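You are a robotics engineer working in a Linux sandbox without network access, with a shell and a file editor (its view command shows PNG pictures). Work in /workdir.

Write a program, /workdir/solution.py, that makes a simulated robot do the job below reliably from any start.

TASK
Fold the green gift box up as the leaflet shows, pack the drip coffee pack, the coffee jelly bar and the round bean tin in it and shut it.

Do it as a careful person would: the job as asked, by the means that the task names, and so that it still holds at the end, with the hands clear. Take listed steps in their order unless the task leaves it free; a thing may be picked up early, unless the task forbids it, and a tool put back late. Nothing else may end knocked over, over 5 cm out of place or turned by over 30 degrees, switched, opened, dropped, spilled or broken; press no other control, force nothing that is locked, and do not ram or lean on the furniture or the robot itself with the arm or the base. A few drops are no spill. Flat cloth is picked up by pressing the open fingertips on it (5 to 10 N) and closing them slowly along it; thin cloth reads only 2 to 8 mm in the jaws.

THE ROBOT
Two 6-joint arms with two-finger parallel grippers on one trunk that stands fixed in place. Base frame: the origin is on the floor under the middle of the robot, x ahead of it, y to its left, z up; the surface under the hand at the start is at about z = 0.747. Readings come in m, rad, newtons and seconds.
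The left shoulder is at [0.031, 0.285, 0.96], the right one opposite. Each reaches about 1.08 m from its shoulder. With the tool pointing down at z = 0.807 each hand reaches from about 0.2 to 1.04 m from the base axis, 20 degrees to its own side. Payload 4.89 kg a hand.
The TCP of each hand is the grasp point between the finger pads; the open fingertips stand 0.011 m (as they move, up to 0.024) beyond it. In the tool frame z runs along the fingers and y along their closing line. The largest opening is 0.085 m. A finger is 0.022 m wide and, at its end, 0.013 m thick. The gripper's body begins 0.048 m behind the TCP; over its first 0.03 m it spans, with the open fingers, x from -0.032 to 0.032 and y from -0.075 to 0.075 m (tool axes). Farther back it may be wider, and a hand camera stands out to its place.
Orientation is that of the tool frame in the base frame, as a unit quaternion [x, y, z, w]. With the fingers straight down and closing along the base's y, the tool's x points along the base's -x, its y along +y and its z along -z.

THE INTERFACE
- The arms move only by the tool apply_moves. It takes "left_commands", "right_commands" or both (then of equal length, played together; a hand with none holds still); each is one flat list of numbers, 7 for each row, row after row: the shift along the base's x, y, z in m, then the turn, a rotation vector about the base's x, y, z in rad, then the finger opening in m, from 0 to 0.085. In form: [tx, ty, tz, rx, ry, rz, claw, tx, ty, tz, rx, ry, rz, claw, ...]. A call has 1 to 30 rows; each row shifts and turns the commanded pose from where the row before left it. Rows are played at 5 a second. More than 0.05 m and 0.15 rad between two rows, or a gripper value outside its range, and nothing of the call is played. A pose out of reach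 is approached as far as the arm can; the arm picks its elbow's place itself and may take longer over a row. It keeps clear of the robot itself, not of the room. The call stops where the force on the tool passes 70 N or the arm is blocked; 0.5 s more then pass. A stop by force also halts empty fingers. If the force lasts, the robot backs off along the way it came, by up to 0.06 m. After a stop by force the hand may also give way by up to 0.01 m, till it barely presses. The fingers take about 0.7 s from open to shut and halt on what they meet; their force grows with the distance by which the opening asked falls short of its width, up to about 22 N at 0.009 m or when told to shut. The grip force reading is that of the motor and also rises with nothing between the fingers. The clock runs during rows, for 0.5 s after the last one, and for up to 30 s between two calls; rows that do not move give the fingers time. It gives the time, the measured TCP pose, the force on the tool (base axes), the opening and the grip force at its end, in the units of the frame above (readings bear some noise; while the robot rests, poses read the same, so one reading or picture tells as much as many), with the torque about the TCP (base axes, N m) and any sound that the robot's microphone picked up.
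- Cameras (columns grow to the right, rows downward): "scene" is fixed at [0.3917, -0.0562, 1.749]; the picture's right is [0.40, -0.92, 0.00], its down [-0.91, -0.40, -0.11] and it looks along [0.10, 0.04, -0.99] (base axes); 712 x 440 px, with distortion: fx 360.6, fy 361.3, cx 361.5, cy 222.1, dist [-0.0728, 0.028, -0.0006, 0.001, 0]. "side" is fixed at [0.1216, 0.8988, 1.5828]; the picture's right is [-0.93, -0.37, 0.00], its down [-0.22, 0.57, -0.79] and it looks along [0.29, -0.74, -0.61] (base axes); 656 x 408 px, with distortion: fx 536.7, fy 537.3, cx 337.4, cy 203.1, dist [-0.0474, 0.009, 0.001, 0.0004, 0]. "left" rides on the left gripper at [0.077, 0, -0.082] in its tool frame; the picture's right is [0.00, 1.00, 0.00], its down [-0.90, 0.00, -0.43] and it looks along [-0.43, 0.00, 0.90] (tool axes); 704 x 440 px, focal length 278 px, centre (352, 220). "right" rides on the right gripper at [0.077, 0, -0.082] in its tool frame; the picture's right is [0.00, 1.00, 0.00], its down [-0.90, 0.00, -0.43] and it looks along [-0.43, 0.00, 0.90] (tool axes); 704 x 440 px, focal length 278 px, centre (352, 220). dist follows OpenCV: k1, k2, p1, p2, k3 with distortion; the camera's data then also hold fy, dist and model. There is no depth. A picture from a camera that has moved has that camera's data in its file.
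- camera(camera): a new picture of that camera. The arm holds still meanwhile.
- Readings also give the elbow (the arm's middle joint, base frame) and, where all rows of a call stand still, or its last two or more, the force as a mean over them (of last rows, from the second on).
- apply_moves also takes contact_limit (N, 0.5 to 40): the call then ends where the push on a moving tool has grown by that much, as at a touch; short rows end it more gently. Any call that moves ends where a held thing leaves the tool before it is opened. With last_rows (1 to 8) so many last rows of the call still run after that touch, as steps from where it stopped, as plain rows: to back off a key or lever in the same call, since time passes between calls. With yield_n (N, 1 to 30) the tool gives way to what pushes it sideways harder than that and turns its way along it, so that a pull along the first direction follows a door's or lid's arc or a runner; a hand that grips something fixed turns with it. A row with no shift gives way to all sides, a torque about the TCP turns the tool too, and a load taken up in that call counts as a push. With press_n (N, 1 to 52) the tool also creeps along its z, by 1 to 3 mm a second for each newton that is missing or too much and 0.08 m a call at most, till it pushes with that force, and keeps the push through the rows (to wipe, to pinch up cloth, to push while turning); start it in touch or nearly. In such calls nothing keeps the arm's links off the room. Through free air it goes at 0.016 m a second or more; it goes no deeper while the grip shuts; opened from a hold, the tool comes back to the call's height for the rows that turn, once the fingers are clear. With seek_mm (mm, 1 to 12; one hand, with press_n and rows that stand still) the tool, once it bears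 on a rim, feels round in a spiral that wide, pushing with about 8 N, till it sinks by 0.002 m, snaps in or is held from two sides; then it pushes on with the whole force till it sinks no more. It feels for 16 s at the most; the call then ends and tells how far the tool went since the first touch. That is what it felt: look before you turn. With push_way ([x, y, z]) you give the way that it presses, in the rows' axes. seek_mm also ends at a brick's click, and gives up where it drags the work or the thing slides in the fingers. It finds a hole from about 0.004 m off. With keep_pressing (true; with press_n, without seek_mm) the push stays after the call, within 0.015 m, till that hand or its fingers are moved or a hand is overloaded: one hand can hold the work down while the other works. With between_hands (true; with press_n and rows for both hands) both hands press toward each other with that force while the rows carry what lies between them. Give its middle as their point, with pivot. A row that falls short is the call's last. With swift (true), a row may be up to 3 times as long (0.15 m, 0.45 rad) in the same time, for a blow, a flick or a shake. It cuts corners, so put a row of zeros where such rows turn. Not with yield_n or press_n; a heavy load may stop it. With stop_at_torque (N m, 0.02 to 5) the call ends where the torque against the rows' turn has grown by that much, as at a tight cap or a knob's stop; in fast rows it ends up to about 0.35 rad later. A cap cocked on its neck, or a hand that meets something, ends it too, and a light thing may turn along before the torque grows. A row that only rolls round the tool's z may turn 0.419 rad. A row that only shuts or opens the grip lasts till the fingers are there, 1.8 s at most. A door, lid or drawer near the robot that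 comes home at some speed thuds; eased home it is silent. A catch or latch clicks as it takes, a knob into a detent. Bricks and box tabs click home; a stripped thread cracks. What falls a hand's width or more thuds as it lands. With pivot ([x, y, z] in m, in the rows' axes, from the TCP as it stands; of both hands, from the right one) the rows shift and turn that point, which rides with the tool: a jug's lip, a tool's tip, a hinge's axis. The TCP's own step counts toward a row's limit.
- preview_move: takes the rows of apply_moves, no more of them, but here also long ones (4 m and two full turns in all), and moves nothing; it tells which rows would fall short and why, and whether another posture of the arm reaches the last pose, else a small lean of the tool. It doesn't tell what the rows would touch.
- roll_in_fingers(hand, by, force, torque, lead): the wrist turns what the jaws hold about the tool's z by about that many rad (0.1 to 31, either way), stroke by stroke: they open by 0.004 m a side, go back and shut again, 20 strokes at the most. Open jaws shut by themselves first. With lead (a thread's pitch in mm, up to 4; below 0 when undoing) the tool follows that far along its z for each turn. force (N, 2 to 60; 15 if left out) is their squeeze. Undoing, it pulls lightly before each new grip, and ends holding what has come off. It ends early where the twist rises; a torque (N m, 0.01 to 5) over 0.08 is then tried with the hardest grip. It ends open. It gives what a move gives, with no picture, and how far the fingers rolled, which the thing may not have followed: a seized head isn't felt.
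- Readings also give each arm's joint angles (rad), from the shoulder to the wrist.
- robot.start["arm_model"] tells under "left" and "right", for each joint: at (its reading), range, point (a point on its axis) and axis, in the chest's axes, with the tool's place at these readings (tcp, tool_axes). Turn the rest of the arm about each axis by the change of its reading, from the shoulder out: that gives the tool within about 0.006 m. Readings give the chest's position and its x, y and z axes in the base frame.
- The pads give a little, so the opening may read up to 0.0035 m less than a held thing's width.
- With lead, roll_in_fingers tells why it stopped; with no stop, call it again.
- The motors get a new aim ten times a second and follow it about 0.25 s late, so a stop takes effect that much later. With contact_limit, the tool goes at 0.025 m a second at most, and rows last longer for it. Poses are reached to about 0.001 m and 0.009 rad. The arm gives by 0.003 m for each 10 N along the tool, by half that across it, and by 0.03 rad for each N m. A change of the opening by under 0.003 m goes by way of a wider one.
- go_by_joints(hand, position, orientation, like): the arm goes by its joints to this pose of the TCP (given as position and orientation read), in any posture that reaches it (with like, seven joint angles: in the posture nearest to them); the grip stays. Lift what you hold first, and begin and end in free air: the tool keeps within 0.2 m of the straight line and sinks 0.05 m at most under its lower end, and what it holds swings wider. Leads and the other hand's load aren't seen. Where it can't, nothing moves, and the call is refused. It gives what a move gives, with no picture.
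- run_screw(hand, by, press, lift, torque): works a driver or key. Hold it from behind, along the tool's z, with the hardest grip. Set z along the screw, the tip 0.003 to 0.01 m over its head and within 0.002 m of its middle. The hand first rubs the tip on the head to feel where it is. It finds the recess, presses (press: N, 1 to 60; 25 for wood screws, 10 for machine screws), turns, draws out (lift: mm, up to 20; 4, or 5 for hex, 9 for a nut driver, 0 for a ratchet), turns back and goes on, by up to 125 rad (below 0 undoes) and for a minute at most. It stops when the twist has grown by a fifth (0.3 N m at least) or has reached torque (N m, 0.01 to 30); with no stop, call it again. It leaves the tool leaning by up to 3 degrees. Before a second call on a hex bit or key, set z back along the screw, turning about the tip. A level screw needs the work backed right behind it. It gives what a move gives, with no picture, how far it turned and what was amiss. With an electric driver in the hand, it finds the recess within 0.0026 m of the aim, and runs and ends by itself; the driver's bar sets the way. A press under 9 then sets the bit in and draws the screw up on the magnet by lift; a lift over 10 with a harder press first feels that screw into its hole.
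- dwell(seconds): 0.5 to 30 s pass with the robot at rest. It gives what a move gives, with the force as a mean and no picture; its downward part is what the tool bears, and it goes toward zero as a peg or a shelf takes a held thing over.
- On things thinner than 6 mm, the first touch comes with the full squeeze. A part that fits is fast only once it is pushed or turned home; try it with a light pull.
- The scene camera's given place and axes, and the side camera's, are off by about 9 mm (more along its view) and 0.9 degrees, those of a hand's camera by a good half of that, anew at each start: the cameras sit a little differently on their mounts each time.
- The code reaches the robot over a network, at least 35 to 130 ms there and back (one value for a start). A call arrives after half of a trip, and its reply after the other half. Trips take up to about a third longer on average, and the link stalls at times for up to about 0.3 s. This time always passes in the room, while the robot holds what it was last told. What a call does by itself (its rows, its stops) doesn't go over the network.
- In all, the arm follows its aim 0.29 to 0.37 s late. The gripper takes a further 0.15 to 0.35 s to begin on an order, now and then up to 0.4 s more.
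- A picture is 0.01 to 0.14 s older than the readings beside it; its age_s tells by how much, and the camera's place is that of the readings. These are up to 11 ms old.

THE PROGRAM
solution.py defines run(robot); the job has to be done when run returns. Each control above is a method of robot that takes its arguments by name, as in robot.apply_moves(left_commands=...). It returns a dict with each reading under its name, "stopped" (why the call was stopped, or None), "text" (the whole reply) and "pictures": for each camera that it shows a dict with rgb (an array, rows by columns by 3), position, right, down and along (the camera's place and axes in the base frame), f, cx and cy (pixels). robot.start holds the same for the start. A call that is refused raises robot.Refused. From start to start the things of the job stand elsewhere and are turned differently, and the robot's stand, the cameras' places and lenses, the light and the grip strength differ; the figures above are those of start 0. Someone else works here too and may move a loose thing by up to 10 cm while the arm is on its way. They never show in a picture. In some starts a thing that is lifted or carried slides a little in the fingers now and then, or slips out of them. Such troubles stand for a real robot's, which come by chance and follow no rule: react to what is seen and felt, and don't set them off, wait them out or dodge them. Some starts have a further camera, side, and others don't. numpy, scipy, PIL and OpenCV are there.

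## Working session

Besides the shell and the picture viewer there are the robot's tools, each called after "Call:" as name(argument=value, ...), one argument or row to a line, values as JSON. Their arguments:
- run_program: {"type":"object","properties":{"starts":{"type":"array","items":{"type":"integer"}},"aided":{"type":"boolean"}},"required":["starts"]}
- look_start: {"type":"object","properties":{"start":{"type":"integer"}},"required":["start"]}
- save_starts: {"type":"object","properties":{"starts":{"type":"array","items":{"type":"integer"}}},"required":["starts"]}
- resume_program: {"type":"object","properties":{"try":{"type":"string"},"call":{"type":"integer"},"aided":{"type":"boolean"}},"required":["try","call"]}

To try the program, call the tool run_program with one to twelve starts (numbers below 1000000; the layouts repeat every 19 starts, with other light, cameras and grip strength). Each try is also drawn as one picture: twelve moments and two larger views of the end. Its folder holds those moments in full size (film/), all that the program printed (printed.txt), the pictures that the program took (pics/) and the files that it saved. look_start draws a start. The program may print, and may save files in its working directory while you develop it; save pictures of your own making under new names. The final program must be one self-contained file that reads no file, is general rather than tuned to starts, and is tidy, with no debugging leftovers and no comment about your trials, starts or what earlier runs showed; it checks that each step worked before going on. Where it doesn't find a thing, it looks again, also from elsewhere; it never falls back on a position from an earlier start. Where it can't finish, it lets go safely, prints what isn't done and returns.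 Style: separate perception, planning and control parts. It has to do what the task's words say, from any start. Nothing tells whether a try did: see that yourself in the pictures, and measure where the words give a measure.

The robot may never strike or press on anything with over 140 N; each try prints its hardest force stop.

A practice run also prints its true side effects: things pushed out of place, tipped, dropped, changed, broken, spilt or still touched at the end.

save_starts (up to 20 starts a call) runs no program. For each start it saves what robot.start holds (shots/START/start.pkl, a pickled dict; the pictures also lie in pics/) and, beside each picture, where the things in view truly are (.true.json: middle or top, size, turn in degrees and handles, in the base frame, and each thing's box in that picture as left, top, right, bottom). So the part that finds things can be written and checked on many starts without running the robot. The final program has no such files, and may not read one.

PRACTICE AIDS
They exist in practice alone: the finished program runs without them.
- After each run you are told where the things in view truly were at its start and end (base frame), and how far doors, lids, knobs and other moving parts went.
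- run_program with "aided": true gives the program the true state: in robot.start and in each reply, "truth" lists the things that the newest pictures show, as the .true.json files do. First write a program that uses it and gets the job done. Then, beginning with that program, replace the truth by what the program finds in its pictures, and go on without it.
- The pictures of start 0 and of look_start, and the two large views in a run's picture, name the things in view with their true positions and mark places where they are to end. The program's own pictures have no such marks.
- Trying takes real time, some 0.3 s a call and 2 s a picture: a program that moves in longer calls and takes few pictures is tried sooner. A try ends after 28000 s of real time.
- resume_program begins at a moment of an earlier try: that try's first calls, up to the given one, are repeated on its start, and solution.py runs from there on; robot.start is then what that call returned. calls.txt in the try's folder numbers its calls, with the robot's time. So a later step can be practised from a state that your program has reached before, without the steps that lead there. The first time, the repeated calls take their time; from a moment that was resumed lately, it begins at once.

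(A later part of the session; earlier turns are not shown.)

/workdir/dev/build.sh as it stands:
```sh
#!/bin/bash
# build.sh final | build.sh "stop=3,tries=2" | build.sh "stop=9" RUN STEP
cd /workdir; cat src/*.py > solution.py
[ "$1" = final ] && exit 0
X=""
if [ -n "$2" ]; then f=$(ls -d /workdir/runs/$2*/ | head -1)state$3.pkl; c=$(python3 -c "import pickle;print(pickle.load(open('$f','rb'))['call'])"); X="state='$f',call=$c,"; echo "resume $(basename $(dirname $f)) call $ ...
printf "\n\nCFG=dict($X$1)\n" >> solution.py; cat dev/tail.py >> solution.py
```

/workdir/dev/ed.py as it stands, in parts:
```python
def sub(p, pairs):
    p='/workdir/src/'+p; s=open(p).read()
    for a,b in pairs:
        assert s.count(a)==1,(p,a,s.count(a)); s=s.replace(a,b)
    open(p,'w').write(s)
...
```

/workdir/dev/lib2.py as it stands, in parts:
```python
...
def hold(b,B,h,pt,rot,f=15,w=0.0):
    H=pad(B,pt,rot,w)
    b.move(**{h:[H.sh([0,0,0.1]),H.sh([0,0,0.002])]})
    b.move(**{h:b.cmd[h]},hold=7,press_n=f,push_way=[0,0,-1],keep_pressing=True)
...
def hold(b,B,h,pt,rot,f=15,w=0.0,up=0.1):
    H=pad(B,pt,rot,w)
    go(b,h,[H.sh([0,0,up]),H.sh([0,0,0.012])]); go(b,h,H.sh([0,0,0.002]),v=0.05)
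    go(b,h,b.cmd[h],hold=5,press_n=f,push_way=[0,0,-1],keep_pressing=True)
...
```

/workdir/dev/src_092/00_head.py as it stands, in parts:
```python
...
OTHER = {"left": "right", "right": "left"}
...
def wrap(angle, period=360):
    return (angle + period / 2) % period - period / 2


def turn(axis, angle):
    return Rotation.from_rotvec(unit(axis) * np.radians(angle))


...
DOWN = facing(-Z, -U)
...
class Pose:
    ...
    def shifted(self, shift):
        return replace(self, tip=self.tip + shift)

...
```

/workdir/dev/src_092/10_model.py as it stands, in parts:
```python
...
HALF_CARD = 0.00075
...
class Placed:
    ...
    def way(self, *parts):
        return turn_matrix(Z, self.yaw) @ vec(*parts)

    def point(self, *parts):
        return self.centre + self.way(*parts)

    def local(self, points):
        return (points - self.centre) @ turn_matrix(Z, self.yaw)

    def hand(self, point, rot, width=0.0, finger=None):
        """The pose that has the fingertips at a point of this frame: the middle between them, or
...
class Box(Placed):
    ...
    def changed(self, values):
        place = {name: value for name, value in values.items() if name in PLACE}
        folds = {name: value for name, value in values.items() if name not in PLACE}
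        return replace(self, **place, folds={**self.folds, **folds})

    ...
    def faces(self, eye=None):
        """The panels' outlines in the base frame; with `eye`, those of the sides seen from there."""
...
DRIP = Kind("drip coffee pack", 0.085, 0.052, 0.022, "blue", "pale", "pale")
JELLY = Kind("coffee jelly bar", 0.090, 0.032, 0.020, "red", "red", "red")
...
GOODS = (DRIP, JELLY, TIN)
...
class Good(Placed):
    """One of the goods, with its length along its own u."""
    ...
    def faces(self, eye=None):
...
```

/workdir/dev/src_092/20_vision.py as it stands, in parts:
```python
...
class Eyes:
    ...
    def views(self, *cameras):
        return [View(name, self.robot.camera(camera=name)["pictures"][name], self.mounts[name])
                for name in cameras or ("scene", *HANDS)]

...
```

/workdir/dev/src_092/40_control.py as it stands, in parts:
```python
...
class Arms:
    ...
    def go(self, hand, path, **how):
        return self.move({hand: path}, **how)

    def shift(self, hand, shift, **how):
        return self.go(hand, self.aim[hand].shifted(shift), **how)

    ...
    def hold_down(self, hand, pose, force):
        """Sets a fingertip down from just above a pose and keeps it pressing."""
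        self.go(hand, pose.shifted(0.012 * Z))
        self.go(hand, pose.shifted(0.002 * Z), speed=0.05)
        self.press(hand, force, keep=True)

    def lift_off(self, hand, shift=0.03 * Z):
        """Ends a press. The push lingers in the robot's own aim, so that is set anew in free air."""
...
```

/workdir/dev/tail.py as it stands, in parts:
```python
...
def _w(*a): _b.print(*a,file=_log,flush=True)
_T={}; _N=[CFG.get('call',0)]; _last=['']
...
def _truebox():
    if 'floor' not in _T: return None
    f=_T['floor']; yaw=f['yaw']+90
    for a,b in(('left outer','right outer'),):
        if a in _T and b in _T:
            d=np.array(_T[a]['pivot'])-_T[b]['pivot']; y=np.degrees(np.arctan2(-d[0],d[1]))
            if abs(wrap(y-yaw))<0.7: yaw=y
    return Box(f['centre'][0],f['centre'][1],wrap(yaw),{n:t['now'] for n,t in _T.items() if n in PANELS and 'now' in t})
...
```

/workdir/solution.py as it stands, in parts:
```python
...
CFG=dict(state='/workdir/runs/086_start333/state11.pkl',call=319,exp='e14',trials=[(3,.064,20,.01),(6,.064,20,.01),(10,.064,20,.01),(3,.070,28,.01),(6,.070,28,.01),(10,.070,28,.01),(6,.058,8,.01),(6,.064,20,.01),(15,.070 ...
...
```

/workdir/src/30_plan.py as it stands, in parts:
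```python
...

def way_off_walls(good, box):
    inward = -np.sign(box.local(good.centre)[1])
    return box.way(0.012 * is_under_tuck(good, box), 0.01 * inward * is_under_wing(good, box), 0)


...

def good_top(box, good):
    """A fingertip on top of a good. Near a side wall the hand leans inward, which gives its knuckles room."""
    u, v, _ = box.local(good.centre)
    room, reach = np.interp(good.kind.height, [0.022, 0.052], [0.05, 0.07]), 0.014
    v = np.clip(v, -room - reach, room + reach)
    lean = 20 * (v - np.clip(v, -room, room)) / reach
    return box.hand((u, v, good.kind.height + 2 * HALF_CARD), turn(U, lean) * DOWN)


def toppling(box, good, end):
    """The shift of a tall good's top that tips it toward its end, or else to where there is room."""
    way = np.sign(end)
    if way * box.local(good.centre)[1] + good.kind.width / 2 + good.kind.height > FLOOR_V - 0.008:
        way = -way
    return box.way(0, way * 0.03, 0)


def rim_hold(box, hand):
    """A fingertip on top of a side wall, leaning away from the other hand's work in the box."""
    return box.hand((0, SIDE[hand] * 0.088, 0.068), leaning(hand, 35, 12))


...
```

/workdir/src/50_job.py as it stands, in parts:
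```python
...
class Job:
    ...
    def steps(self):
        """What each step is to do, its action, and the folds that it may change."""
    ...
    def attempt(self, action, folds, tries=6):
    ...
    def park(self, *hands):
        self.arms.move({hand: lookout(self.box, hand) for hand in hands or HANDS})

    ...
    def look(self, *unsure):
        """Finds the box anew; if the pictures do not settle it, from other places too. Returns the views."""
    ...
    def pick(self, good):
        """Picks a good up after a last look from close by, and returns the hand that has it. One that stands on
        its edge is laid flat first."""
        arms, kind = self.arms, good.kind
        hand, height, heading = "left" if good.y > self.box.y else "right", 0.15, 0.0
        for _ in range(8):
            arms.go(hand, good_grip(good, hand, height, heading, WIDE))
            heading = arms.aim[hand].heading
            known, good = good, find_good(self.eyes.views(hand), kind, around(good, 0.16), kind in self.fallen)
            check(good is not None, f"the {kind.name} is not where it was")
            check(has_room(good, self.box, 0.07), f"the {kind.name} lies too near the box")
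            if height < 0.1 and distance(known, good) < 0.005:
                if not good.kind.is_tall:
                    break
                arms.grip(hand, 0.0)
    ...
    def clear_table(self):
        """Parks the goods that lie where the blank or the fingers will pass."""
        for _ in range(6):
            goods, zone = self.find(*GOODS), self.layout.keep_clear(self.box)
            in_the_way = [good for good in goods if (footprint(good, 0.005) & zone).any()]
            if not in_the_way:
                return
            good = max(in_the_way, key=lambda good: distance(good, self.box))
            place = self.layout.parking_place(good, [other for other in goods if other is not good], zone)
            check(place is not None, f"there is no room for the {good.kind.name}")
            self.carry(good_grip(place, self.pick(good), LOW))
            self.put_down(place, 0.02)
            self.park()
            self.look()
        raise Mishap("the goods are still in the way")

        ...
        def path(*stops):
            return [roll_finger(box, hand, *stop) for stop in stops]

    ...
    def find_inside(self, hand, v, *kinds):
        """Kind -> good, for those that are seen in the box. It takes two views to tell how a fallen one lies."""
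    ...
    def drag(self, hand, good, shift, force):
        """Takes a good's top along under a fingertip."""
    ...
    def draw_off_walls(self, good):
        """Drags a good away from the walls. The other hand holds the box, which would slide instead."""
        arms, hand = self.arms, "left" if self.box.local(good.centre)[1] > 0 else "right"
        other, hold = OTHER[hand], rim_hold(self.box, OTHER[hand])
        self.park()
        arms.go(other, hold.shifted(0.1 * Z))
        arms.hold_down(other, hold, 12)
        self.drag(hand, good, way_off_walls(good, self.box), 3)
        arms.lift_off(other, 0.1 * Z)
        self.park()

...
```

```bash
cd /workdir; python3 - <<'E'
import sys; sys.path.insert(0,'dev')
from ed import *
sub('30_plan.py',[("[0.05, 0.07]), 0.014\n","[0.05, 0.07]), 0.02\n"),("lean = 20 * (v","lean = 28 * (v")])
sub('50_job.py',[("way_off_walls(good, self.box), 3)","way_off_walls(good, self.box), 8)")])
E
cat dev/e13.py; echo ------; cat dev/e12.py; grep -h "^CFG" runs/09[345]_start333/*.py 2>/dev/null; ls runs/095_start333
```

```text
# jelly flush against a side wall (and the front corner), then clear_walls
arms=job.arms
def show(tag,job=job,K=JELLY):
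    job.eyes.views('scene'); b=_truebox(); t=_T[K.name]; g=Good(*t['centre'][:2],b.yaw+wrap(t['yaw']-b.yaw,180),K); l=b.local(g.centre); c=b.local(g.faces()[0])
    _w(f'TRIAL {tag} box({b.x*1e3:.0f},{b.y*1e3:.0f},{b.yaw:.0f}) u{l[0]*1e3:.0f} v{l[1]*1e3:.0f} y{g.yaw-b.yaw:.0f} e{abs(c[:,1]).max()*1e3:.1f} f{c[:,0].min()*1e3:.1f}'); return b,g
job.place_box(); job.park(); K=JELLY; h=job.pick(job.find(K)[0]); job.carry(way_to_box(arms.aim[h],h,job.box,K)); job.look()
s=in_box(job.box,K,-0.022).moved(CFG['u'],0); job.carry([good_grip(s,h,z) for z in (HIGH,0.075)]); job.put_down(s,0.005,0.0015); arms.go(h,over_box(job.box,0))
for end in CFG['ends']:
    for _ in range(2):
        b,g=show('before'); job.box=b.changed(job.box.folds); l=b.local(g.centre)
        a=b.hand((l[0],l[1]+0.035,0.013),DOWN); z=b.hand((l[0],end+0.016+0.0113,0.013),DOWN)
        arms.go(h,[a.shifted(0.1*Z),a.shifted(0.02*Z)]); arms.go(h,[a,z,z,z.shifted(b.way(0,0.004,0))],speed=0.04); arms.shift(h,0.15*Z)
    job.park(); show('shoved'); job.attempt(job.clear_walls,()); show('cleared')
_w('!! END')
------
# packs, shoves goods against the side walls, then lets clear_walls and the lid steps run
arms=job.arms
def show(tag,job=job):
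    job.eyes.views('scene'); b=_truebox(); s=f'TRIAL {tag} box({b.x*1e3:.0f},{b.y*1e3:.0f},{b.yaw:.0f})'; out={}
    for K in GOODS:
        t=_T[K.name]; g=Good(*t['centre'][:2],b.yaw+wrap(t['yaw']-b.yaw,180),K); l=b.local(g.centre); out[K]=g
        s+=f" {K.name.split()[-2][:3]}(u{l[0]*1e3:.0f} v{l[1]*1e3:.0f} y{g.yaw-b.yaw:.0f} e{abs(b.local(g.faces()[0])[:,1]).max()*1e3:.1f})"
    _w(s); return b,out
def shove(K,sh,job=job,show=show,arms=arms):
    b,gs=show('before'); g=gs[K]; job.box=b.changed(job.box.folds); hand='left' if b.local(g.centre)[1]>0 else 'right'; other=OTHER[hand]; hold=rim_hold(b,other)
    job.park(); arms.go(other,hold.shifted(0.1*Z)); arms.hold_down(other,hold,12)
    job.drag(hand,g.moved(0,0) if K!=JELLY else replace(g,y=g.y+0.003),b.way(*sh),3); arms.lift_off(other,0.1*Z); job.park(); show('shoved')
for what,action,folds in job.steps()[11:15]:
    _w('==',what); job.attempt(action,folds)
for trial in CFG['trials']:
    for k,sh in trial: shove(GOODS[k],sh)
    job.attempt(job.clear_walls,()); show('cleared')
for what,action,folds in job.steps()[16:]:
    _w('==',what); job.attempt(action,folds)
_w('!! END')
CFG=dict(state='/workdir/runs/086_start333/state11.pkl',call=319,exp='e12',trials=[[(0,(0,0.010,0)),(2,(0,0.012,0))],[(1,(0,-0.012,0))],[(1,(-0.012,-0.012,0)),(0,(-0.012,0.010,0))]])
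CFG=dict(state='/workdir/runs/086_start333/state11.pkl',call=319,exp='e13',u=-0.007,ends=[-0.070,-0.070])
calls.txt
film
film.png
log.txt
looks.jsonl
pics
printed.txt
solution.py
```

```bash
cd /workdir; cat > dev/e15.py <<'E'
# each good shoved flush against its side wall, then clear_walls; at the end the rest of the job
arms=job.arms
def show(tag,K,job=job):
    job.eyes.views('scene'); b=_truebox(); t=_T[K.name]; g=Good(*t['centre'][:2],b.yaw+wrap(t['yaw']-b.yaw,180),K); l=b.local(g.centre); c=b.local(g.faces()[0])
    _w(f'TRIAL {K.name.split()[-2]} {tag} box({b.x*1e3:.0f},{b.y*1e3:.0f},{b.yaw:.0f}) u{l[0]*1e3:.0f} v{l[1]*1e3:.0f} y{g.yaw-b.yaw:.0f} e{abs(c[:,1]).max()*1e3:.1f} f{c[:,0].min()*1e3:.1f}'); return b,g
def shove(K,front,job=job,arms=arms,show=show):
    if front:
        b,g=show('before',K); job.box=b.changed(job.box.folds); hand='left' if b.local(g.centre)[1]>0 else 'right'; other=OTHER[hand]; hold=rim_hold(b,other)
        job.park(); arms.go(other,hold.shifted(0.1*Z)); arms.hold_down(other,hold,12); job.drag(hand,g,b.way(-0.016,0,0),8); arms.lift_off(other,0.1*Z); job.park()
    for _ in range(2):
        b,g=show('before',K); job.box=b.changed(job.box.folds); l=b.local(g.centre); s=np.sign(l[1]); h='left' if s>0 else 'right'
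        a=b.hand((l[0],l[1]-s*(K.width/2+0.019),0.013),DOWN); z=b.hand((l[0],s*(0.086-K.width-0.0113),0.013),DOWN)
        arms.go(h,[a.shifted(0.1*Z),a.shifted(0.02*Z)]); arms.go(h,[a,z,z,z.shifted(b.way(0,-s*0.004,0))],speed=0.04); arms.shift(h,0.15*Z)
    job.park(); show('shoved',K)
S=job.steps(); job.attempt(S[11][1],())
for i,K in((12,DRIP),(13,JELLY)):
    job.attempt(S[i][1],())
    for front in (0,1,0):
        shove(K,front); job.attempt(job.clear_walls,()); show('cleared',K)
for what,action,folds in S[14:]:
    _w('==',what); job.attempt(action,folds)
for K in GOODS: show('end',K)
_w('!! END')
E
dev/build.sh "exp='e15'" 086_start333 11
```

```text
resume 086_start333 call 319
```

Call:
resume_program(
  try="086_start333",
  call=319,
  aided=true,
)

```text
start 333: the program ran to its end; ended at 1309 s after 550 calls; force stops 0; side effects: none; picture: runs/098_start333/film.png
truly, at the start (base frame, m): green gift box middle [0.677, -0.052, 0.748], turned -98.0 degrees; drip coffee pack middle [0.665, 0.262, 0.758], turned 97.0 degrees; green gift box inside top [0.681, -0.052, 0.749], turned -98.0 degrees; coffee jelly bar middle [0.722, 0.346, 0.757], turned -180.0 degrees; round bean tin middle [0.62, -0.37, 0.758], turned -73.0 degrees; green gift box right front ear middle [0.575, -0.151, 0.748], turned to -0.0 degrees (shut 90.0, open 0.0); green gift box right outer wall middle [0.659, -0.173, 0.748], turned to -0.0 degrees (shut 90.0, open 0.0); green gift box right wall top middle [0.654, -0.207, 0.748], turned to 0.0 degrees (shut 90.0, open 0.0); green gift box front wall middle [0.59, -0.039, 0.748], turned to 0.0 degrees (shut 90.0, open 0.0); green gift box right inner wall middle [0.649, -0.241, 0.748], turned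 to 0.0 degrees (shut 90.0, open 0.0); green gift box right back ear middle [0.746, -0.176, 0.748], turned to 0.0 degrees (shut 90.0, open 0.0); green gift box left inner wall middle [0.705, 0.137, 0.748], turned to 0.0 degrees (shut 90.0, open 0.0); green gift box left front ear middle [0.608, 0.073, 0.748], turned to -0.0 degrees (shut 90.0, open 0.0); green gift box left wall top middle [0.7, 0.104, 0.748], turned to 0.0 degrees (shut 90.0, open 0.0); green gift box back wall middle [0.764, -0.065, 0.748], turned to -0.0 degrees (shut 90.0, open 0.0); green gift box left outer wall middle [0.695, 0.07, 0.748], turned to -0.0 degrees (shut 90.0, open 0.0)
truly, at the end (base frame, m): green gift box middle [0.659, 0.085, 0.748], turned -93.0 degrees; round bean tin middle [0.654, 0.074, 0.76], turned -78.0 degrees; green gift box right wall top middle [0.654, -0.004, 0.812], turned to 88.9 degrees (shut 90.0, open 0.0); green gift box left wall top middle [0.664, 0.174, 0.812], turned to 88.4 degrees (shut 90.0, open 0.0); green gift box right lid wing middle [0.655, 0.002, 0.788], turned to 89.0 degrees (shut 90.0, open 0.0); green gift box left lid wing middle [0.664, 0.168, 0.788], turned to 89.0 degrees (shut 90.0, open 0.0); green gift box right outer wall middle [0.654, -0.006, 0.78], turned to 89.6 degrees (shut 90.0, open 0.0); green gift box left outer wall middle [0.664, 0.176, 0.78], turned to 89.6 degrees (shut 90.0, open 0.0); green gift box right inner wall middle [0.654, -0.001, 0.781], turned to 90.5 degrees (shut 90.0, open 0.0); green gift box left inner wall middle [0.664, 0.171, 0.781], turned to 91.0 degrees (shut 90.0, open 0.0); green gift box right front ear middle [0.623, -0.002, 0.778], turned to 89.5 degrees (shut 90.0, open 0.0); green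 gift box lid middle [0.661, 0.085, 0.812], turned to 90.4 degrees (shut 90.0, open 0.0); green gift box tuck flap middle [0.606, 0.088, 0.783], turned to 89.2 degrees (shut 90.0, open 0.0); green gift box back wall middle [0.715, 0.082, 0.78], turned to 89.6 degrees (shut 90.0, open 0.0); green gift box front wall middle [0.603, 0.088, 0.78], turned to 90.3 degrees (shut 90.0, open 0.0)
truly, parts that move: green gift box right front ear turns from 90 (shut) to 0 (open) degrees: -0 at the start, -0 to 90 on the way, 89.5 at the end; green gift box right outer wall turns from 90 (shut) to 0 (open) degrees: -0 at the start, -0 to 90.4 on the way, 89.6 at the end; green gift box right wall top turns from 90 (shut) to 0 (open) degrees: 0 at the start, 0 to 89 on the way, 88.9 at the end; green gift box front wall turns from 90 (shut) to 0 (open) degrees: 0 at the start, 0 to 90.3 on the way, 90.3 at the end; green gift box right inner wall turns from 90 (shut) to 0 (open) degrees: 0 at the start, 0 to 90.6 on the way, 90.5 at the end; green gift box right back ear turns from 90 (shut) to 0 (open) degrees: 0 at the start, 0 to 90 on the way, 89.5 at the end; green gift box left inner wall turns from 90 (shut) to 0 (open) degrees: 0 at the start, 0 to 91.1 on the way, 91 at the end; green gift box left front ear turns from 90 (shut) to 0 (open) degrees: -0 at the start, -0 to 90 on the way, 89.5 at the end
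```

```bash
cd /workdir; grep -E "TRIAL|!!|==|drag:.*<draw_off" runs/098_start333/log.txt | grep -v "before" | awk '/drag:/{n++; if(n%6==0) print "   (drag x6 lines)"; next} {print}'; grep -c "draw_off" runs/098_start333/log.txt
```

```text
TRIAL coffee shoved box(657,90,1) u2 v58 y1 e84.8 f-41.0
   (drag x6 lines)
TRIAL coffee cleared box(658,91,1) u3 v49 y1 e75.7 f-40.2
TRIAL coffee shoved box(658,99,0) u-12 v59 y-0 e85.3 f-54.3
   (drag x6 lines)
TRIAL coffee cleared box(658,99,0) u-1 v50 y-0 e76.2 f-43.4
TRIAL coffee shoved box(657,103,0) u-1 v58 y0 e84.0 f-43.5
   (drag x6 lines)
TRIAL coffee cleared box(657,103,0) u0 v50 y0 e76.0 f-42.5
   (drag x6 lines)
TRIAL jelly shoved box(657,97,0) u9 v-68 y-0 e84.3 f-36.5
   (drag x6 lines)
   (drag x6 lines)
   (drag x6 lines)
   (drag x6 lines)
   (drag x6 lines)
TRIAL jelly cleared box(658,89,1) u9 v-58 y-1 e74.9 f-36.2
TRIAL jelly shoved box(658,86,1) u-5 v-68 y0 e84.2 f-49.9
   (drag x6 lines)
TRIAL jelly cleared box(658,85,1) u7 v-59 y0 e75.4 f-37.8
TRIAL jelly shoved box(658,83,1) u6 v-68 y0 e84.4 f-38.9
   (drag x6 lines)
   (drag x6 lines)
   (drag x6 lines)
TRIAL jelly cleared box(658,81,1) u8 v-60 y0 e76.4 f-36.8
== pack the round bean tin
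== make room for the lid's flaps
== fold the lid's wings and tuck flap
== shut the lid
TRIAL coffee end box(659,85,-3) u-3 v44 y-2 e71.2 f-46.7
TRIAL jelly end box(659,85,-3) u3 v-61 y-1 e77.6 f-41.9
TRIAL bean end box(659,85,-3) u-4 v-11 y-75 e37.8 f-31.0
!! END
182
```

```bash
cd /workdir; awk '/TRIAL jelly shoved/{n++} n==1' runs/098_start333/log.txt | grep -E "TRIAL|GOOD.*jelly|drag:" | cut -c1-150 | head -70
```

```text
TRIAL jelly shoved box(657,97,0) u9 v-68 y-0 e84.3 f-36.5
GOOD 566 jelly (670,28,0) q0.71 e(4.1,-0.7,0)
  572 836s drag:1673<draw_off_walls:1686 R[0,1,0]w0.0 y=91 cof=(656,143,13,-180,0) jel=(667,24,12,-179,0)
  573 838s drag:1674<draw_off_walls:1686 R[0,-1,1]w0.0 
  574 840s drag:1675<draw_off_walls:1686 R[-3,0,8]w0.0 
  575 841s drag:1676<draw_off_walls:1686 R[-2,0,4]w0.0 
  576 843s drag:1677<draw_off_walls:1686 R[0,0,0]w0.0 
  577 844s drag:1677<draw_off_walls:1686 R[0,-1,0]w0.0 
GOOD 584 jelly (670,23,1) q0.78 e(2.6,-0.1,0)
  590 864s drag:1673<draw_off_walls:1686 L[1,0,0]w0.0 
  591 865s drag:1674<draw_off_walls:1686 L[0,0,0]w0.0 
  592 867s drag:1675<draw_off_walls:1686 L[-1,0,10]w0.0 
  593 869s drag:1676<draw_off_walls:1686 L[-1,4,8]w0.0 cof=(658,135,13,179,0)
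  594 870s drag:1677<draw_off_walls:1686 L[0,0,0]w0.0 
  595 871s drag:1677<draw_off_walls:1686 L[0,0,0]w0.0 
GOOD 602 jelly (670,24,2) q0.72 e(3.0,-0.1,1)
  608 890s drag:1673<draw_off_walls:1686 R[-1,0,0]w0.2 
  609 892s drag:1674<draw_off_walls:1686 R[0,0,-1]w0.2 
  610 894s drag:1675<draw_off_walls:1686 R[-2,2,9]w0.2 
  611 896s drag:1676<draw_off_walls:1686 R[-3,-1,7]w0.2 jel=(667,30,16,-180,16)
  612 897s drag:1677<draw_off_walls:1686 R[-1,1,0]w0.2 jel=(667,27,12,180,0)
  613 898s drag:1677<draw_off_walls:1686 R[0,0,0]w0.2 
GOOD 620 jelly (669,26,1) q0.66 e(2.3,-1.3,1)
  626 920s drag:1673<draw_off_walls:1686 R[1,0,0]w0.0 
  627 922s drag:1674<draw_off_walls:1686 R[0,0,1]w0.0 y=89 cof=(658,132,13,179,0) jel=(667,24,12,-180,0)
  628 924s drag:1675<draw_off_walls:1686 R[0,-2,8]w0.0 
  629 926s drag:1676<draw_off_walls:1686 R[-1,-1,7]w0.0 
  630 928s drag:1677<draw_off_walls:1686 R[-1,0,0]w0.0 
  631 928s drag:1677<draw_off_walls:1686 R[-1,0,1]w0.0 
GOOD 638 jelly (670,21,0) q0.68 e(3.1,-3.0,0)
  644 948s drag:1673<draw_off_walls:1686 R[0,0,0]w0.2 
  645 950s drag:1674<draw_off_walls:1686 R[0,0,0]w0.2 
  646 952s drag:1675<draw_off_walls:1686 R[1,1,8]w0.2 
  647 953s drag:1676<draw_off_walls:1686 R[-1,-3,7]w0.2 jel=(668,31,12,-180,1)
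  648 955s drag:1677<draw_off_walls:1686 R[-1,0,0]w0.2 
  649 956s drag:1677<draw_off_walls:1686 R[1,0,0]w0.2 
GOOD 656 jelly (671,29,0) q0.41 e(3.0,-2.4,0)
TRIAL jelly cleared box(658,89,1) u9 v-58 y-1 e74.9 f-36.2
TRIAL jelly before box(658,89,1) u9 v-58 y-1 e74.9 f-36.2
  665 977s drag:1673 R[0,0,0]w0.1 
  666 979s drag:1674 R[0,2,1]w0.1 
  667 981s drag:1675 R[-2,1,6]w0.1 
  668 983s drag:1676 R[3,0,7]w0.1 jel=(654,31,12,-179,0)
  669 984s drag:1677 R[1,0,0]w0.1 
  670 985s drag:1677 R[-1,-1,0]w0.1 
TRIAL jelly before box(658,88,1) u-5 v-57 y-1 e73.4 f-49.8
TRIAL jelly before box(658,87,1) u-5 v-68 y0 e84.2 f-49.8
```

```bash
cd /workdir; sed -n 1,75p src/10_model.py; grep -n "class Good" -A32 src/10_model.py
```

```text
# ======================================================================================
# Models of the things
# ======================================================================================

HALF_CARD = 0.00075
FLOOR_U, FLOOR_V = 0.056, 0.0905        # the floor's creases
EAR_V = 0.0885                          # the ears' creases
FRONT_U = 0.1195                        # the front wall's free edge
LID_U, TUCK_U = 0.12, 0.23              # the creases of the lid and the tuck flap
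WING_V, WING_DEPTH = 0.0825, 0.056      # the wings' creases, and how far a folded wing reaches from the lid's back
EAR_TOP = 0.064                         # the height of the ears once the walls stand


def mirrored(outline, along_u=1, along_v=1):
    return [(u * along_u, v * along_v) for u, v in outline]


def both_sides(outline):
    return outline + mirrored(outline, 1, -1)[::-1]


def strip(start, end, half_start, half_end):
    return [(-half_start, start), (half_start, start), (half_end, end), (-half_end, end)]


def cut_pattern():
    """The blank. Panel name -> (parent, a point on its crease, the crease's axis, its outline)."""
    ear = [(0.058, EAR_V), (0.058, 0.135), (0.061, 0.139), (0.1018, 0.139), (0.1165, 0.114), (0.1172, EAR_V)]
    wing = [(0.1225, WING_V), (0.125, 0.096), (0.134, 0.110), (0.1475, 0.1228), (0.169, 0.137), (0.204, 0.137),
            (0.2248, WING_V)]
    front = [(-FLOOR_U, EAR_V), (-FRONT_U, EAR_V), (-FRONT_U, 0.012), (-0.1095, 0.007)]
    tuck = [(TUCK_U, 0.0775), (0.267, 0.0775), (0.2778, 0.0742), (0.2847, 0.0665), (0.287, 0.056)]
    panels = {
        "floor": (None, 0 * U, U, both_sides([(-FLOOR_U, FLOOR_V), (FLOOR_U, FLOOR_V)])),
        "front": ("floor", -FLOOR_U * U, V, both_sides(front)),
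        "back": ("floor", FLOOR_U * U, -V, both_sides([(FLOOR_U, EAR_V), (LID_U, EAR_V)])),
        "lid": ("back", LID_U * U, -V, both_sides([(LID_U, WING_V), (TUCK_U, WING_V)])),
        "tuck": ("lid", TUCK_U * U, -V, both_sides(tuck)),
    }
    for side, s in SIDE.items():
        for name, parent, crease, outline in (
                ("front ear", "front", EAR_V, mirrored(ear, -1)),
                ("back ear", "back", EAR_V, ear),
                ("wing", "lid", WING_V, wing),
                ("outer", "floor", FLOOR_V, strip(FLOOR_V, 0.1545, 0.056, 0.056)),
                ("bridge", f"{side} outer", 0.1545, strip(0.1545, 0.1595, 0.053, 0.053)),
                ("inner", f"{side} bridge", 0.1595, strip(0.1595, 0.2212, 0.053, 0.0505))):
            panels[f"{side} {name}"] = (parent, s * crease * V, s * U, mirrored(outline, 1, s))
    return {name: (*joint, np.array([(u, v, 0) for u, v in outline])) for name, (*joint, outline) in panels.items()}


PANELS = cut_pattern()
PLACE = ("x", "y", "yaw")


def turn_matrix(axis, angle):
    return cv2.Rodrigues(axis * np.radians(angle))[0]


@dataclass(frozen=True)
class Placed:
    """A frame that lies on the table."""
    x: float = 0.0
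    y: float = 0.0
    yaw: float = 0.0

    @property
    def centre(self):
        return vec(self.x, self.y, TABLE)

    def way(self, *parts):
        return turn_matrix(Z, self.yaw) @ vec(*parts)

    def point(self, *parts):
        return self.centre + self.way(*parts)
169:class Good(Placed):
170-    """One of the goods, with its length along its own u."""
171-    kind: Kind = None
172-
173-    def faces(self, eye=None):
174-        kind = self.kind
175-        if kind.is_round or kind.is_on_rim:
176-            outline = [(cos(angle), sin(angle)) for angle in range(0, 360, 30)]
177-        else:
178-            outline = [(1, 1), (-1, 1), (-1, -1), (1, -1)]
179-        ends = np.array([[(a, end, b) if kind.is_on_rim else (a, b, end) for a, b in outline] for end in (1, -1)])
180-        ends = (ends + Z) * vec(kind.length, kind.width, kind.height) / 2
181-        top, foot = ends @ turn_matrix(Z, self.yaw).T + self.centre
182-        return [top] + [np.array([foot[i - 1], foot[i], top[i], top[i - 1]]) for i in range(len(foot))]
183-
184-
```

```bash
cd /workdir; sed -n 75,95p src/10_model.py; python3 - <<'E'
import sys; sys.path.insert(0,'dev')
from ed import *
sub('50_job.py',[('''        other, hold = OTHER[hand], rim_hold(self.box, OTHER[hand])
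        self.park()
        arms.go(other, hold.shifted(0.1 * Z))
        arms.hold_down(other, hold, 12)
        self.drag(''','''        other, hold, known = OTHER[hand], rim_hold(self.box, OTHER[hand]), self.box
        self.park()
        arms.go(other, hold.shifted(0.1 * Z))
        arms.hold_down(other, hold, 12)
        self.look()
        good = taken_along(good, known, self.box)
        self.drag('''),
('''        for _ in range(6):
            goods = self.find_inside("left"''','''        for _ in range(8):
            goods = self.find_inside("left"''')])
sub('30_plan.py',[('''def way_off_walls(good, box):''','''def taken_along(good, start, stop):
    """A good in the box, once the box has gone from one place to another."""
    x, y, _ = stop.point(*start.local(good.centre))
    return replace(good, x=x, y=y, yaw=good.yaw + stop.yaw - start.yaw)


def way_off_walls(good, box):''')])
s=open('dev/e15.py').read()
s=s.replace("for front in (0,1,0):","for front in CFG['fronts'][i-12]:")
open('dev/e15.py','w').write(s)
E
dev/build.sh "exp='e15',fronts=[(1,),(0,0,1,0)]" 086_start333 11
```

```text
        return self.centre + self.way(*parts)

    def local(self, points):
        return (points - self.centre) @ turn_matrix(Z, self.yaw)

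    def hand(self, point, rot, width=0.0, finger=None):
        """The pose that has the fingertips at a point of this frame: the middle between them, or
        the inner edge of the one that lies on the side `finger`."""
        tip = np.asarray(point, float)
        if finger is not None:
            closing = rot.apply(V)
            tip = tip - closing * np.sign(closing @ finger) * width / 2
        tip = tip + rot.apply(Z) * (TIP - finger_length(width))
        return Pose(self.point(*tip), turn(Z, self.yaw) * rot, width)

    def moved(self, u, v, swing=0.0):
        x, y, _ = self.point(u, v, 0)
        return replace(self, x=x, y=y, yaw=self.yaw + swing)


def distance(one, other):
resume 086_start333 call 319
```

Call:
resume_program(
  try="086_start333",
  call=319,
  aided=true,
)

```text
start 333: the program ran to its end; ended at 1412 s after 652 calls; force stops 0; side effects: none; picture: runs/099_start333/film.png
truly, at the start (base frame, m): green gift box middle [0.677, -0.052, 0.748], turned -98.0 degrees; drip coffee pack middle [0.665, 0.262, 0.758], turned 97.0 degrees; green gift box inside top [0.681, -0.052, 0.749], turned -98.0 degrees; coffee jelly bar middle [0.722, 0.346, 0.757], turned -180.0 degrees; round bean tin middle [0.62, -0.37, 0.758], turned -73.0 degrees; green gift box right front ear middle [0.575, -0.151, 0.748], turned to -0.0 degrees (shut 90.0, open 0.0); green gift box right outer wall middle [0.659, -0.173, 0.748], turned to -0.0 degrees (shut 90.0, open 0.0); green gift box right wall top middle [0.654, -0.207, 0.748], turned to 0.0 degrees (shut 90.0, open 0.0); green gift box front wall middle [0.59, -0.039, 0.748], turned to 0.0 degrees (shut 90.0, open 0.0); green gift box right inner wall middle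 [0.649, -0.241, 0.748], turned to 0.0 degrees (shut 90.0, open 0.0); green gift box right back ear middle [0.746, -0.176, 0.748], turned to 0.0 degrees (shut 90.0, open 0.0); green gift box left inner wall middle [0.705, 0.137, 0.748], turned to 0.0 degrees (shut 90.0, open 0.0); green gift box left front ear middle [0.608, 0.073, 0.748], turned to -0.0 degrees (shut 90.0, open 0.0); green gift box left wall top middle [0.7, 0.104, 0.748], turned to 0.0 degrees (shut 90.0, open 0.0); green gift box back wall middle [0.764, -0.065, 0.748], turned to -0.0 degrees (shut 90.0, open 0.0); green gift box left outer wall middle [0.695, 0.07, 0.748], turned to -0.0 degrees (shut 90.0, open 0.0)
truly, at the end (base frame, m): green gift box middle [0.65, 0.039, 0.748], turned -94.0 degrees; green gift box inside top [0.654, 0.038, 0.749], turned -94.0 degrees; round bean tin middle [0.646, 0.03, 0.76], turned -78.0 degrees; green gift box right wall top middle [0.644, -0.05, 0.812], turned to 89.3 degrees (shut 90.0, open 0.0); green gift box left wall top middle [0.657, 0.127, 0.812], turned to 88.6 degrees (shut 90.0, open 0.0); green gift box right lid wing middle [0.646, -0.044, 0.786], turned to 89.1 degrees (shut 90.0, open 0.0); green gift box right outer wall middle [0.644, -0.052, 0.78], turned to 89.6 degrees (shut 90.0, open 0.0); green gift box right inner wall middle [0.644, -0.047, 0.781], turned to 90.1 degrees (shut 90.0, open 0.0); green gift box left lid wing middle [0.659, 0.121, 0.786], turned to 89.1 degrees (shut 90.0, open 0.0); green gift box left outer wall middle [0.657, 0.129, 0.78], turned to 89.6 degrees (shut 90.0, open 0.0); green gift box right front ear middle [0.613, -0.047, 0.778], turned to 89.5 degrees (shut 90.0, open 0.0); green gift box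 left inner wall middle [0.657, 0.124, 0.781], turned to 90.8 degrees (shut 90.0, open 0.0); green gift box lid middle [0.653, 0.039, 0.81], turned to 92.9 degrees (shut 90.0, open 0.0); green gift box back wall middle [0.707, 0.034, 0.78], turned to 89.2 degrees (shut 90.0, open 0.0); green gift box front wall middle [0.595, 0.043, 0.78], turned to 91.2 degrees (shut 90.0, open 0.0); green gift box tuck flap middle [0.597, 0.043, 0.779], turned to 86.6 degrees (shut 90.0, open 0.0)
truly, parts that move: green gift box right front ear turns from 90 (shut) to 0 (open) degrees: -0 at the start, -0 to 89.8 on the way, 89.5 at the end; green gift box right outer wall turns from 90 (shut) to 0 (open) degrees: -0 at the start, -0 to 90.3 on the way, 89.6 at the end; green gift box right wall top turns from 90 (shut) to 0 (open) degrees: 0 at the start, 0 to 89.6 on the way, 89.3 at the end; green gift box front wall turns from 90 (shut) to 0 (open) degrees: 0 at the start, 0 to 91.2 on the way, 91.2 at the end; green gift box right inner wall turns from 90 (shut) to 0 (open) degrees: 0 at the start, 0 to 90.7 on the way, 90.1 at the end; green gift box right back ear turns from 90 (shut) to 0 (open) degrees: 0 at the start, 0 to 89.8 on the way, 89.5 at the end; green gift box left inner wall turns from 90 (shut) to 0 (open) degrees: 0 at the start, 0 to 91.1 on the way, 90.8 at the end; green gift box left front ear turns from 90 (shut) to 0 (open) degrees: -0 at the start, -0 to 90 on the way, 89.5 at the end
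```

```bash
cd /workdir; grep -E "TRIAL|!!|==|LOOK.*draw_off|drag:[0-9]*<draw_off.*(jel|cof)=" runs/099_start333/log.txt | grep -v before | cut -c1-170
```

```text
TRIAL coffee shoved box(652,64,1) u-11 v58 y0 e84.2 f-53.6
LOOK 394 look:1247<draw_off_walls:1692 ag0.96 d0.2 e(1.9,0.3,0.1) lbe=81/90
  398 602s drag:1682<draw_off_walls:1694 L[-4,2,7]w0.0 cof=(651,115,13,-179,0)
TRIAL coffee cleared box(653,64,1) u-1 v51 y0 e77.1 f-43.7
TRIAL jelly shoved box(653,60,1) u3 v-68 y0 e84.1 f-42.1
LOOK 469 look:1247<draw_off_walls:1692 ag0.91 d0.2 e(1.0,-0.7,-0.3) lbe=80/90
  473 697s drag:1682<draw_off_walls:1694 R[0,-1,4]w0.1 jel=(658,-4,12,-179,0)
LOOK 490 look:1247<draw_off_walls:1692 ag1.00 d0.2 e(1.4,-0.2,-0.3) lbe=80/90
  494 724s drag:1682<draw_off_walls:1694 R[2,-3,6]w0.1 jel=(659,2,12,-179,0)
TRIAL jelly cleared box(653,58,1) u5 v-56 y0 e72.1 f-39.9
TRIAL jelly shoved box(653,56,1) u5 v-68 y-0 e84.3 f-39.6
LOOK 527 look:1247<draw_off_walls:1692 ag0.96 d0.2 e(1.7,-0.0,-0.5) lbe=80/90
  531 772s drag:1682<draw_off_walls:1694 R[-2,-3,10]w0.0 jel=(660,-4,13,180,4)
  532 774s drag:1683<draw_off_walls:1694 R[-2,-2,0]w0.0 jel=(660,-4,12,180,0)
TRIAL jelly cleared box(653,56,1) u6 v-60 y-1 e77.1 f-39.7
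TRIAL jelly shoved box(651,53,-1) u7 v-68 y1 e84.4 f-38.4
LOOK 579 look:1247<draw_off_walls:1692 ag0.94 d0.2 e(1.5,-0.4,-0.1) lbe=79/90
  583 844s drag:1682<draw_off_walls:1694 R[-1,-2,7]w0.1 jel=(658,-8,12,180,0)
TRIAL jelly cleared box(651,53,-0) u7 v-61 y0 e77.2 f-37.8
TRIAL jelly shoved box(651,49,0) u7 v-68 y0 e84.0 f-38.0
LOOK 616 look:1247<draw_off_walls:1692 ag0.99 d0.2 e(1.7,-0.2,-0.5) rb=83/89 lbe=80/90 rfe=83/90
  620 894s drag:1682<draw_off_walls:1694 R[-2,0,9]w0.0 jel=(658,-14,18,180,25)
  621 895s drag:1683<draw_off_walls:1694 R[0,0,0]w0.0 jel=(658,-20,12,180,0)
LOOK 637 look:1247<draw_off_walls:1692 ag0.96 d0.2 e(2.0,-0.8,-0.1) rb=82/89 lbe=80/90
  641 923s drag:1682<draw_off_walls:1694 R[-1,-1,8]w0.2 jel=(659,-16,17,180,22)
  642 925s drag:1683<draw_off_walls:1694 R[0,0,0]w0.2 jel=(659,-22,12,180,0)
LOOK 658 look:1247<draw_off_walls:1692 ag0.93 d0.2 e(1.2,-0.1,-0.2) rb=81/90 ri=84/90 lbe=81/90
LOOK 679 look:1247<draw_off_walls:1692 ag0.96 d0.2 e(1.6,-0.0,-0.3) rb=81/90 ri=84/91 lbe=79/90
  680 973s drag:1679<draw_off_walls:1694 R[0,0,0]w0.0 y=44 cof=(651,95,13,-180,0) jel=(659,-25,12,180,0)
  683 979s drag:1682<draw_off_walls:1694 R[-1,1,6]w0.0 jel=(659,-21,16,180,18)
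  684 980s drag:1683<draw_off_walls:1694 R[0,0,0]w0.0 jel=(659,-24,12,180,0)
LOOK 700 look:1247<draw_off_walls:1692 ag0.99 d0.2 e(1.6,-0.1,-0.3) rb=80/90 lb=97/88 ri=84/90 lbe=80/90
LOOK 721 look:1247<draw_off_walls:1692 ag1.01 d0.2 e(1.5,-0.6,-0.1) rb=80/89 lb=97/88 ri=83/90 lbe=80/90
  725 1035s drag:1682<draw_off_walls:1694 R[0,-1,7]w0.0 jel=(660,-23,17,-180,22)
  726 1037s drag:1683<draw_off_walls:1694 R[0,0,0]w0.0 jel=(660,-28,12,-180,0)
LOOK 742 look:1247<draw_off_walls:1692 ag0.99 d0.2 e(1.7,-0.5,-0.1) rb=80/89 lb=97/88 ri=83/90 lbe=81/90
  746 1064s drag:1682<draw_off_walls:1694 R[0,-1,7]w0.0 jel=(661,-21,17,-180,19)
  747 1066s drag:1683<draw_off_walls:1694 R[0,1,-1]w0.0 jel=(661,-25,12,-180,0)
LOOK 763 look:1247<draw_off_walls:1692 ag1.00 d0.2 e(1.7,-0.0,-0.1) rb=80/89 lb=98/88 ri=83/90 lbe=81/90
  767 1093s drag:1682<draw_off_walls:1694 R[-1,-1,7]w0.0 jel=(661,-28,12,180,1)
TRIAL jelly cleared box(652,38,0) u9 v-66 y-0 e82.3 f-36.5
== pack the round bean tin
== make room for the lid's flaps
LOOK 816 look:1247<draw_off_walls:1692 ag1.04 d0.2 e(1.8,0.0,-0.5) rb=80/89 lb=98/88 ri=82/90 lbe=82/90 rbe=82/90
LOOK 837 look:1247<draw_off_walls:1692 ag0.98 d0.2 e(1.9,-0.2,-0.4) rb=80/89 lb=98/88 ri=82/90 lbe=79/90 rbe=83/90
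  841 1189s drag:1682<draw_off_walls:1694 R[-1,0,7]w0.1 jel=(661,-23,17,180,24)
  842 1191s drag:1683<draw_off_walls:1694 R[0,0,0]w0.1 jel=(661,-28,12,180,0)
LOOK 858 look:1247<draw_off_walls:1692 ag1.02 d0.2 e(1.9,-0.2,-0.5) rb=80/89 lb=98/88 ri=81/90 lbe=81/90
  860 1214s drag:1680<draw_off_walls:1694 R[0,0,2]w0.1 y=35 cof=(652,87,13,-180,0) jel=(661,-31,12,-180,0) bea=(649,26,13,-74,0)
LOOK 879 look:1247<draw_off_walls:1692 ag1.07 d0.2 e(2.0,0.1,-0.3) rb=80/89 lb=99/88 ri=81/90 lbe=80/90 rbe=83/90
  883 1246s drag:1682<draw_off_walls:1694 R[-1,0,9]w0.2 jel=(662,-25,16,-180,18)
  884 1247s drag:1683<draw_off_walls:1694 R[0,0,0]w0.2 jel=(662,-28,12,-180,0)
LOOK 900 look:1247<draw_off_walls:1692 ag1.04 d0.2 e(1.8,-0.0,-0.2) rb=79/89 lb=99/89 ri=80/90 lbe=80/90
  904 1273s drag:1682<draw_off_walls:1694 R[-1,-4,8]w0.0 jel=(663,-20,12,-180,2)
  905 1275s drag:1683<draw_off_walls:1694 R[0,-1,-1]w0.0 jel=(663,-21,12,-180,0)
== fold the lid's wings and tuck flap
== shut the lid
TRIAL coffee end box(650,39,-4) u0 v52 y-1 e78.8 f-42.6
TRIAL jelly end box(650,39,-4) u9 v-55 y-1 e72.2 f-36.2
TRIAL bean end box(650,39,-4) u-3 v-9 y-74 e36.0 f-30.0
!! END
```

```bash
cd /workdir; python3 - <<'E'
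s=open('src/30_plan.py').read()
a=s.index("def good_top("); b=s.index("def toppling(")
s=s[:a]+'''def good_top(box, good):
    """A fingertip on top of a good. Near a side wall the hand leans inward, which gives its knuckles room. It then
    bears on its inner corner, so it reaches a little further out, or a narrow good would roll instead of sliding."""
    u, v, _ = box.local(good.centre)
    room = np.interp(good.kind.height, [0.022, 0.052], [0.048, 0.07])
    near = np.sign(v) * np.clip((abs(v) - room) / 0.02, 0, 1)
    tip = (u, np.clip(v, -room, room) + 0.026 * near, good.kind.height + 2 * HALF_CARD)
    return box.hand(tip, turn(U, 33 * near) * DOWN)


'''+s[b:]
open('src/30_plan.py','w').write(s)
s=open('dev/e15.py').read()
s=s.replace("in S[14:]:","in S[14:CFG.get('last',99)]:").replace("for K in GOODS: show('end',K)","for K in GOODS[:2]: show('end',K)")
open('dev/e15.py','w').write(s)
E
dev/build.sh "exp='e15',fronts=[(0,),(0,0,0,0,0)],last=14" 086_start333 11
```

```text
resume 086_start333 call 319
```

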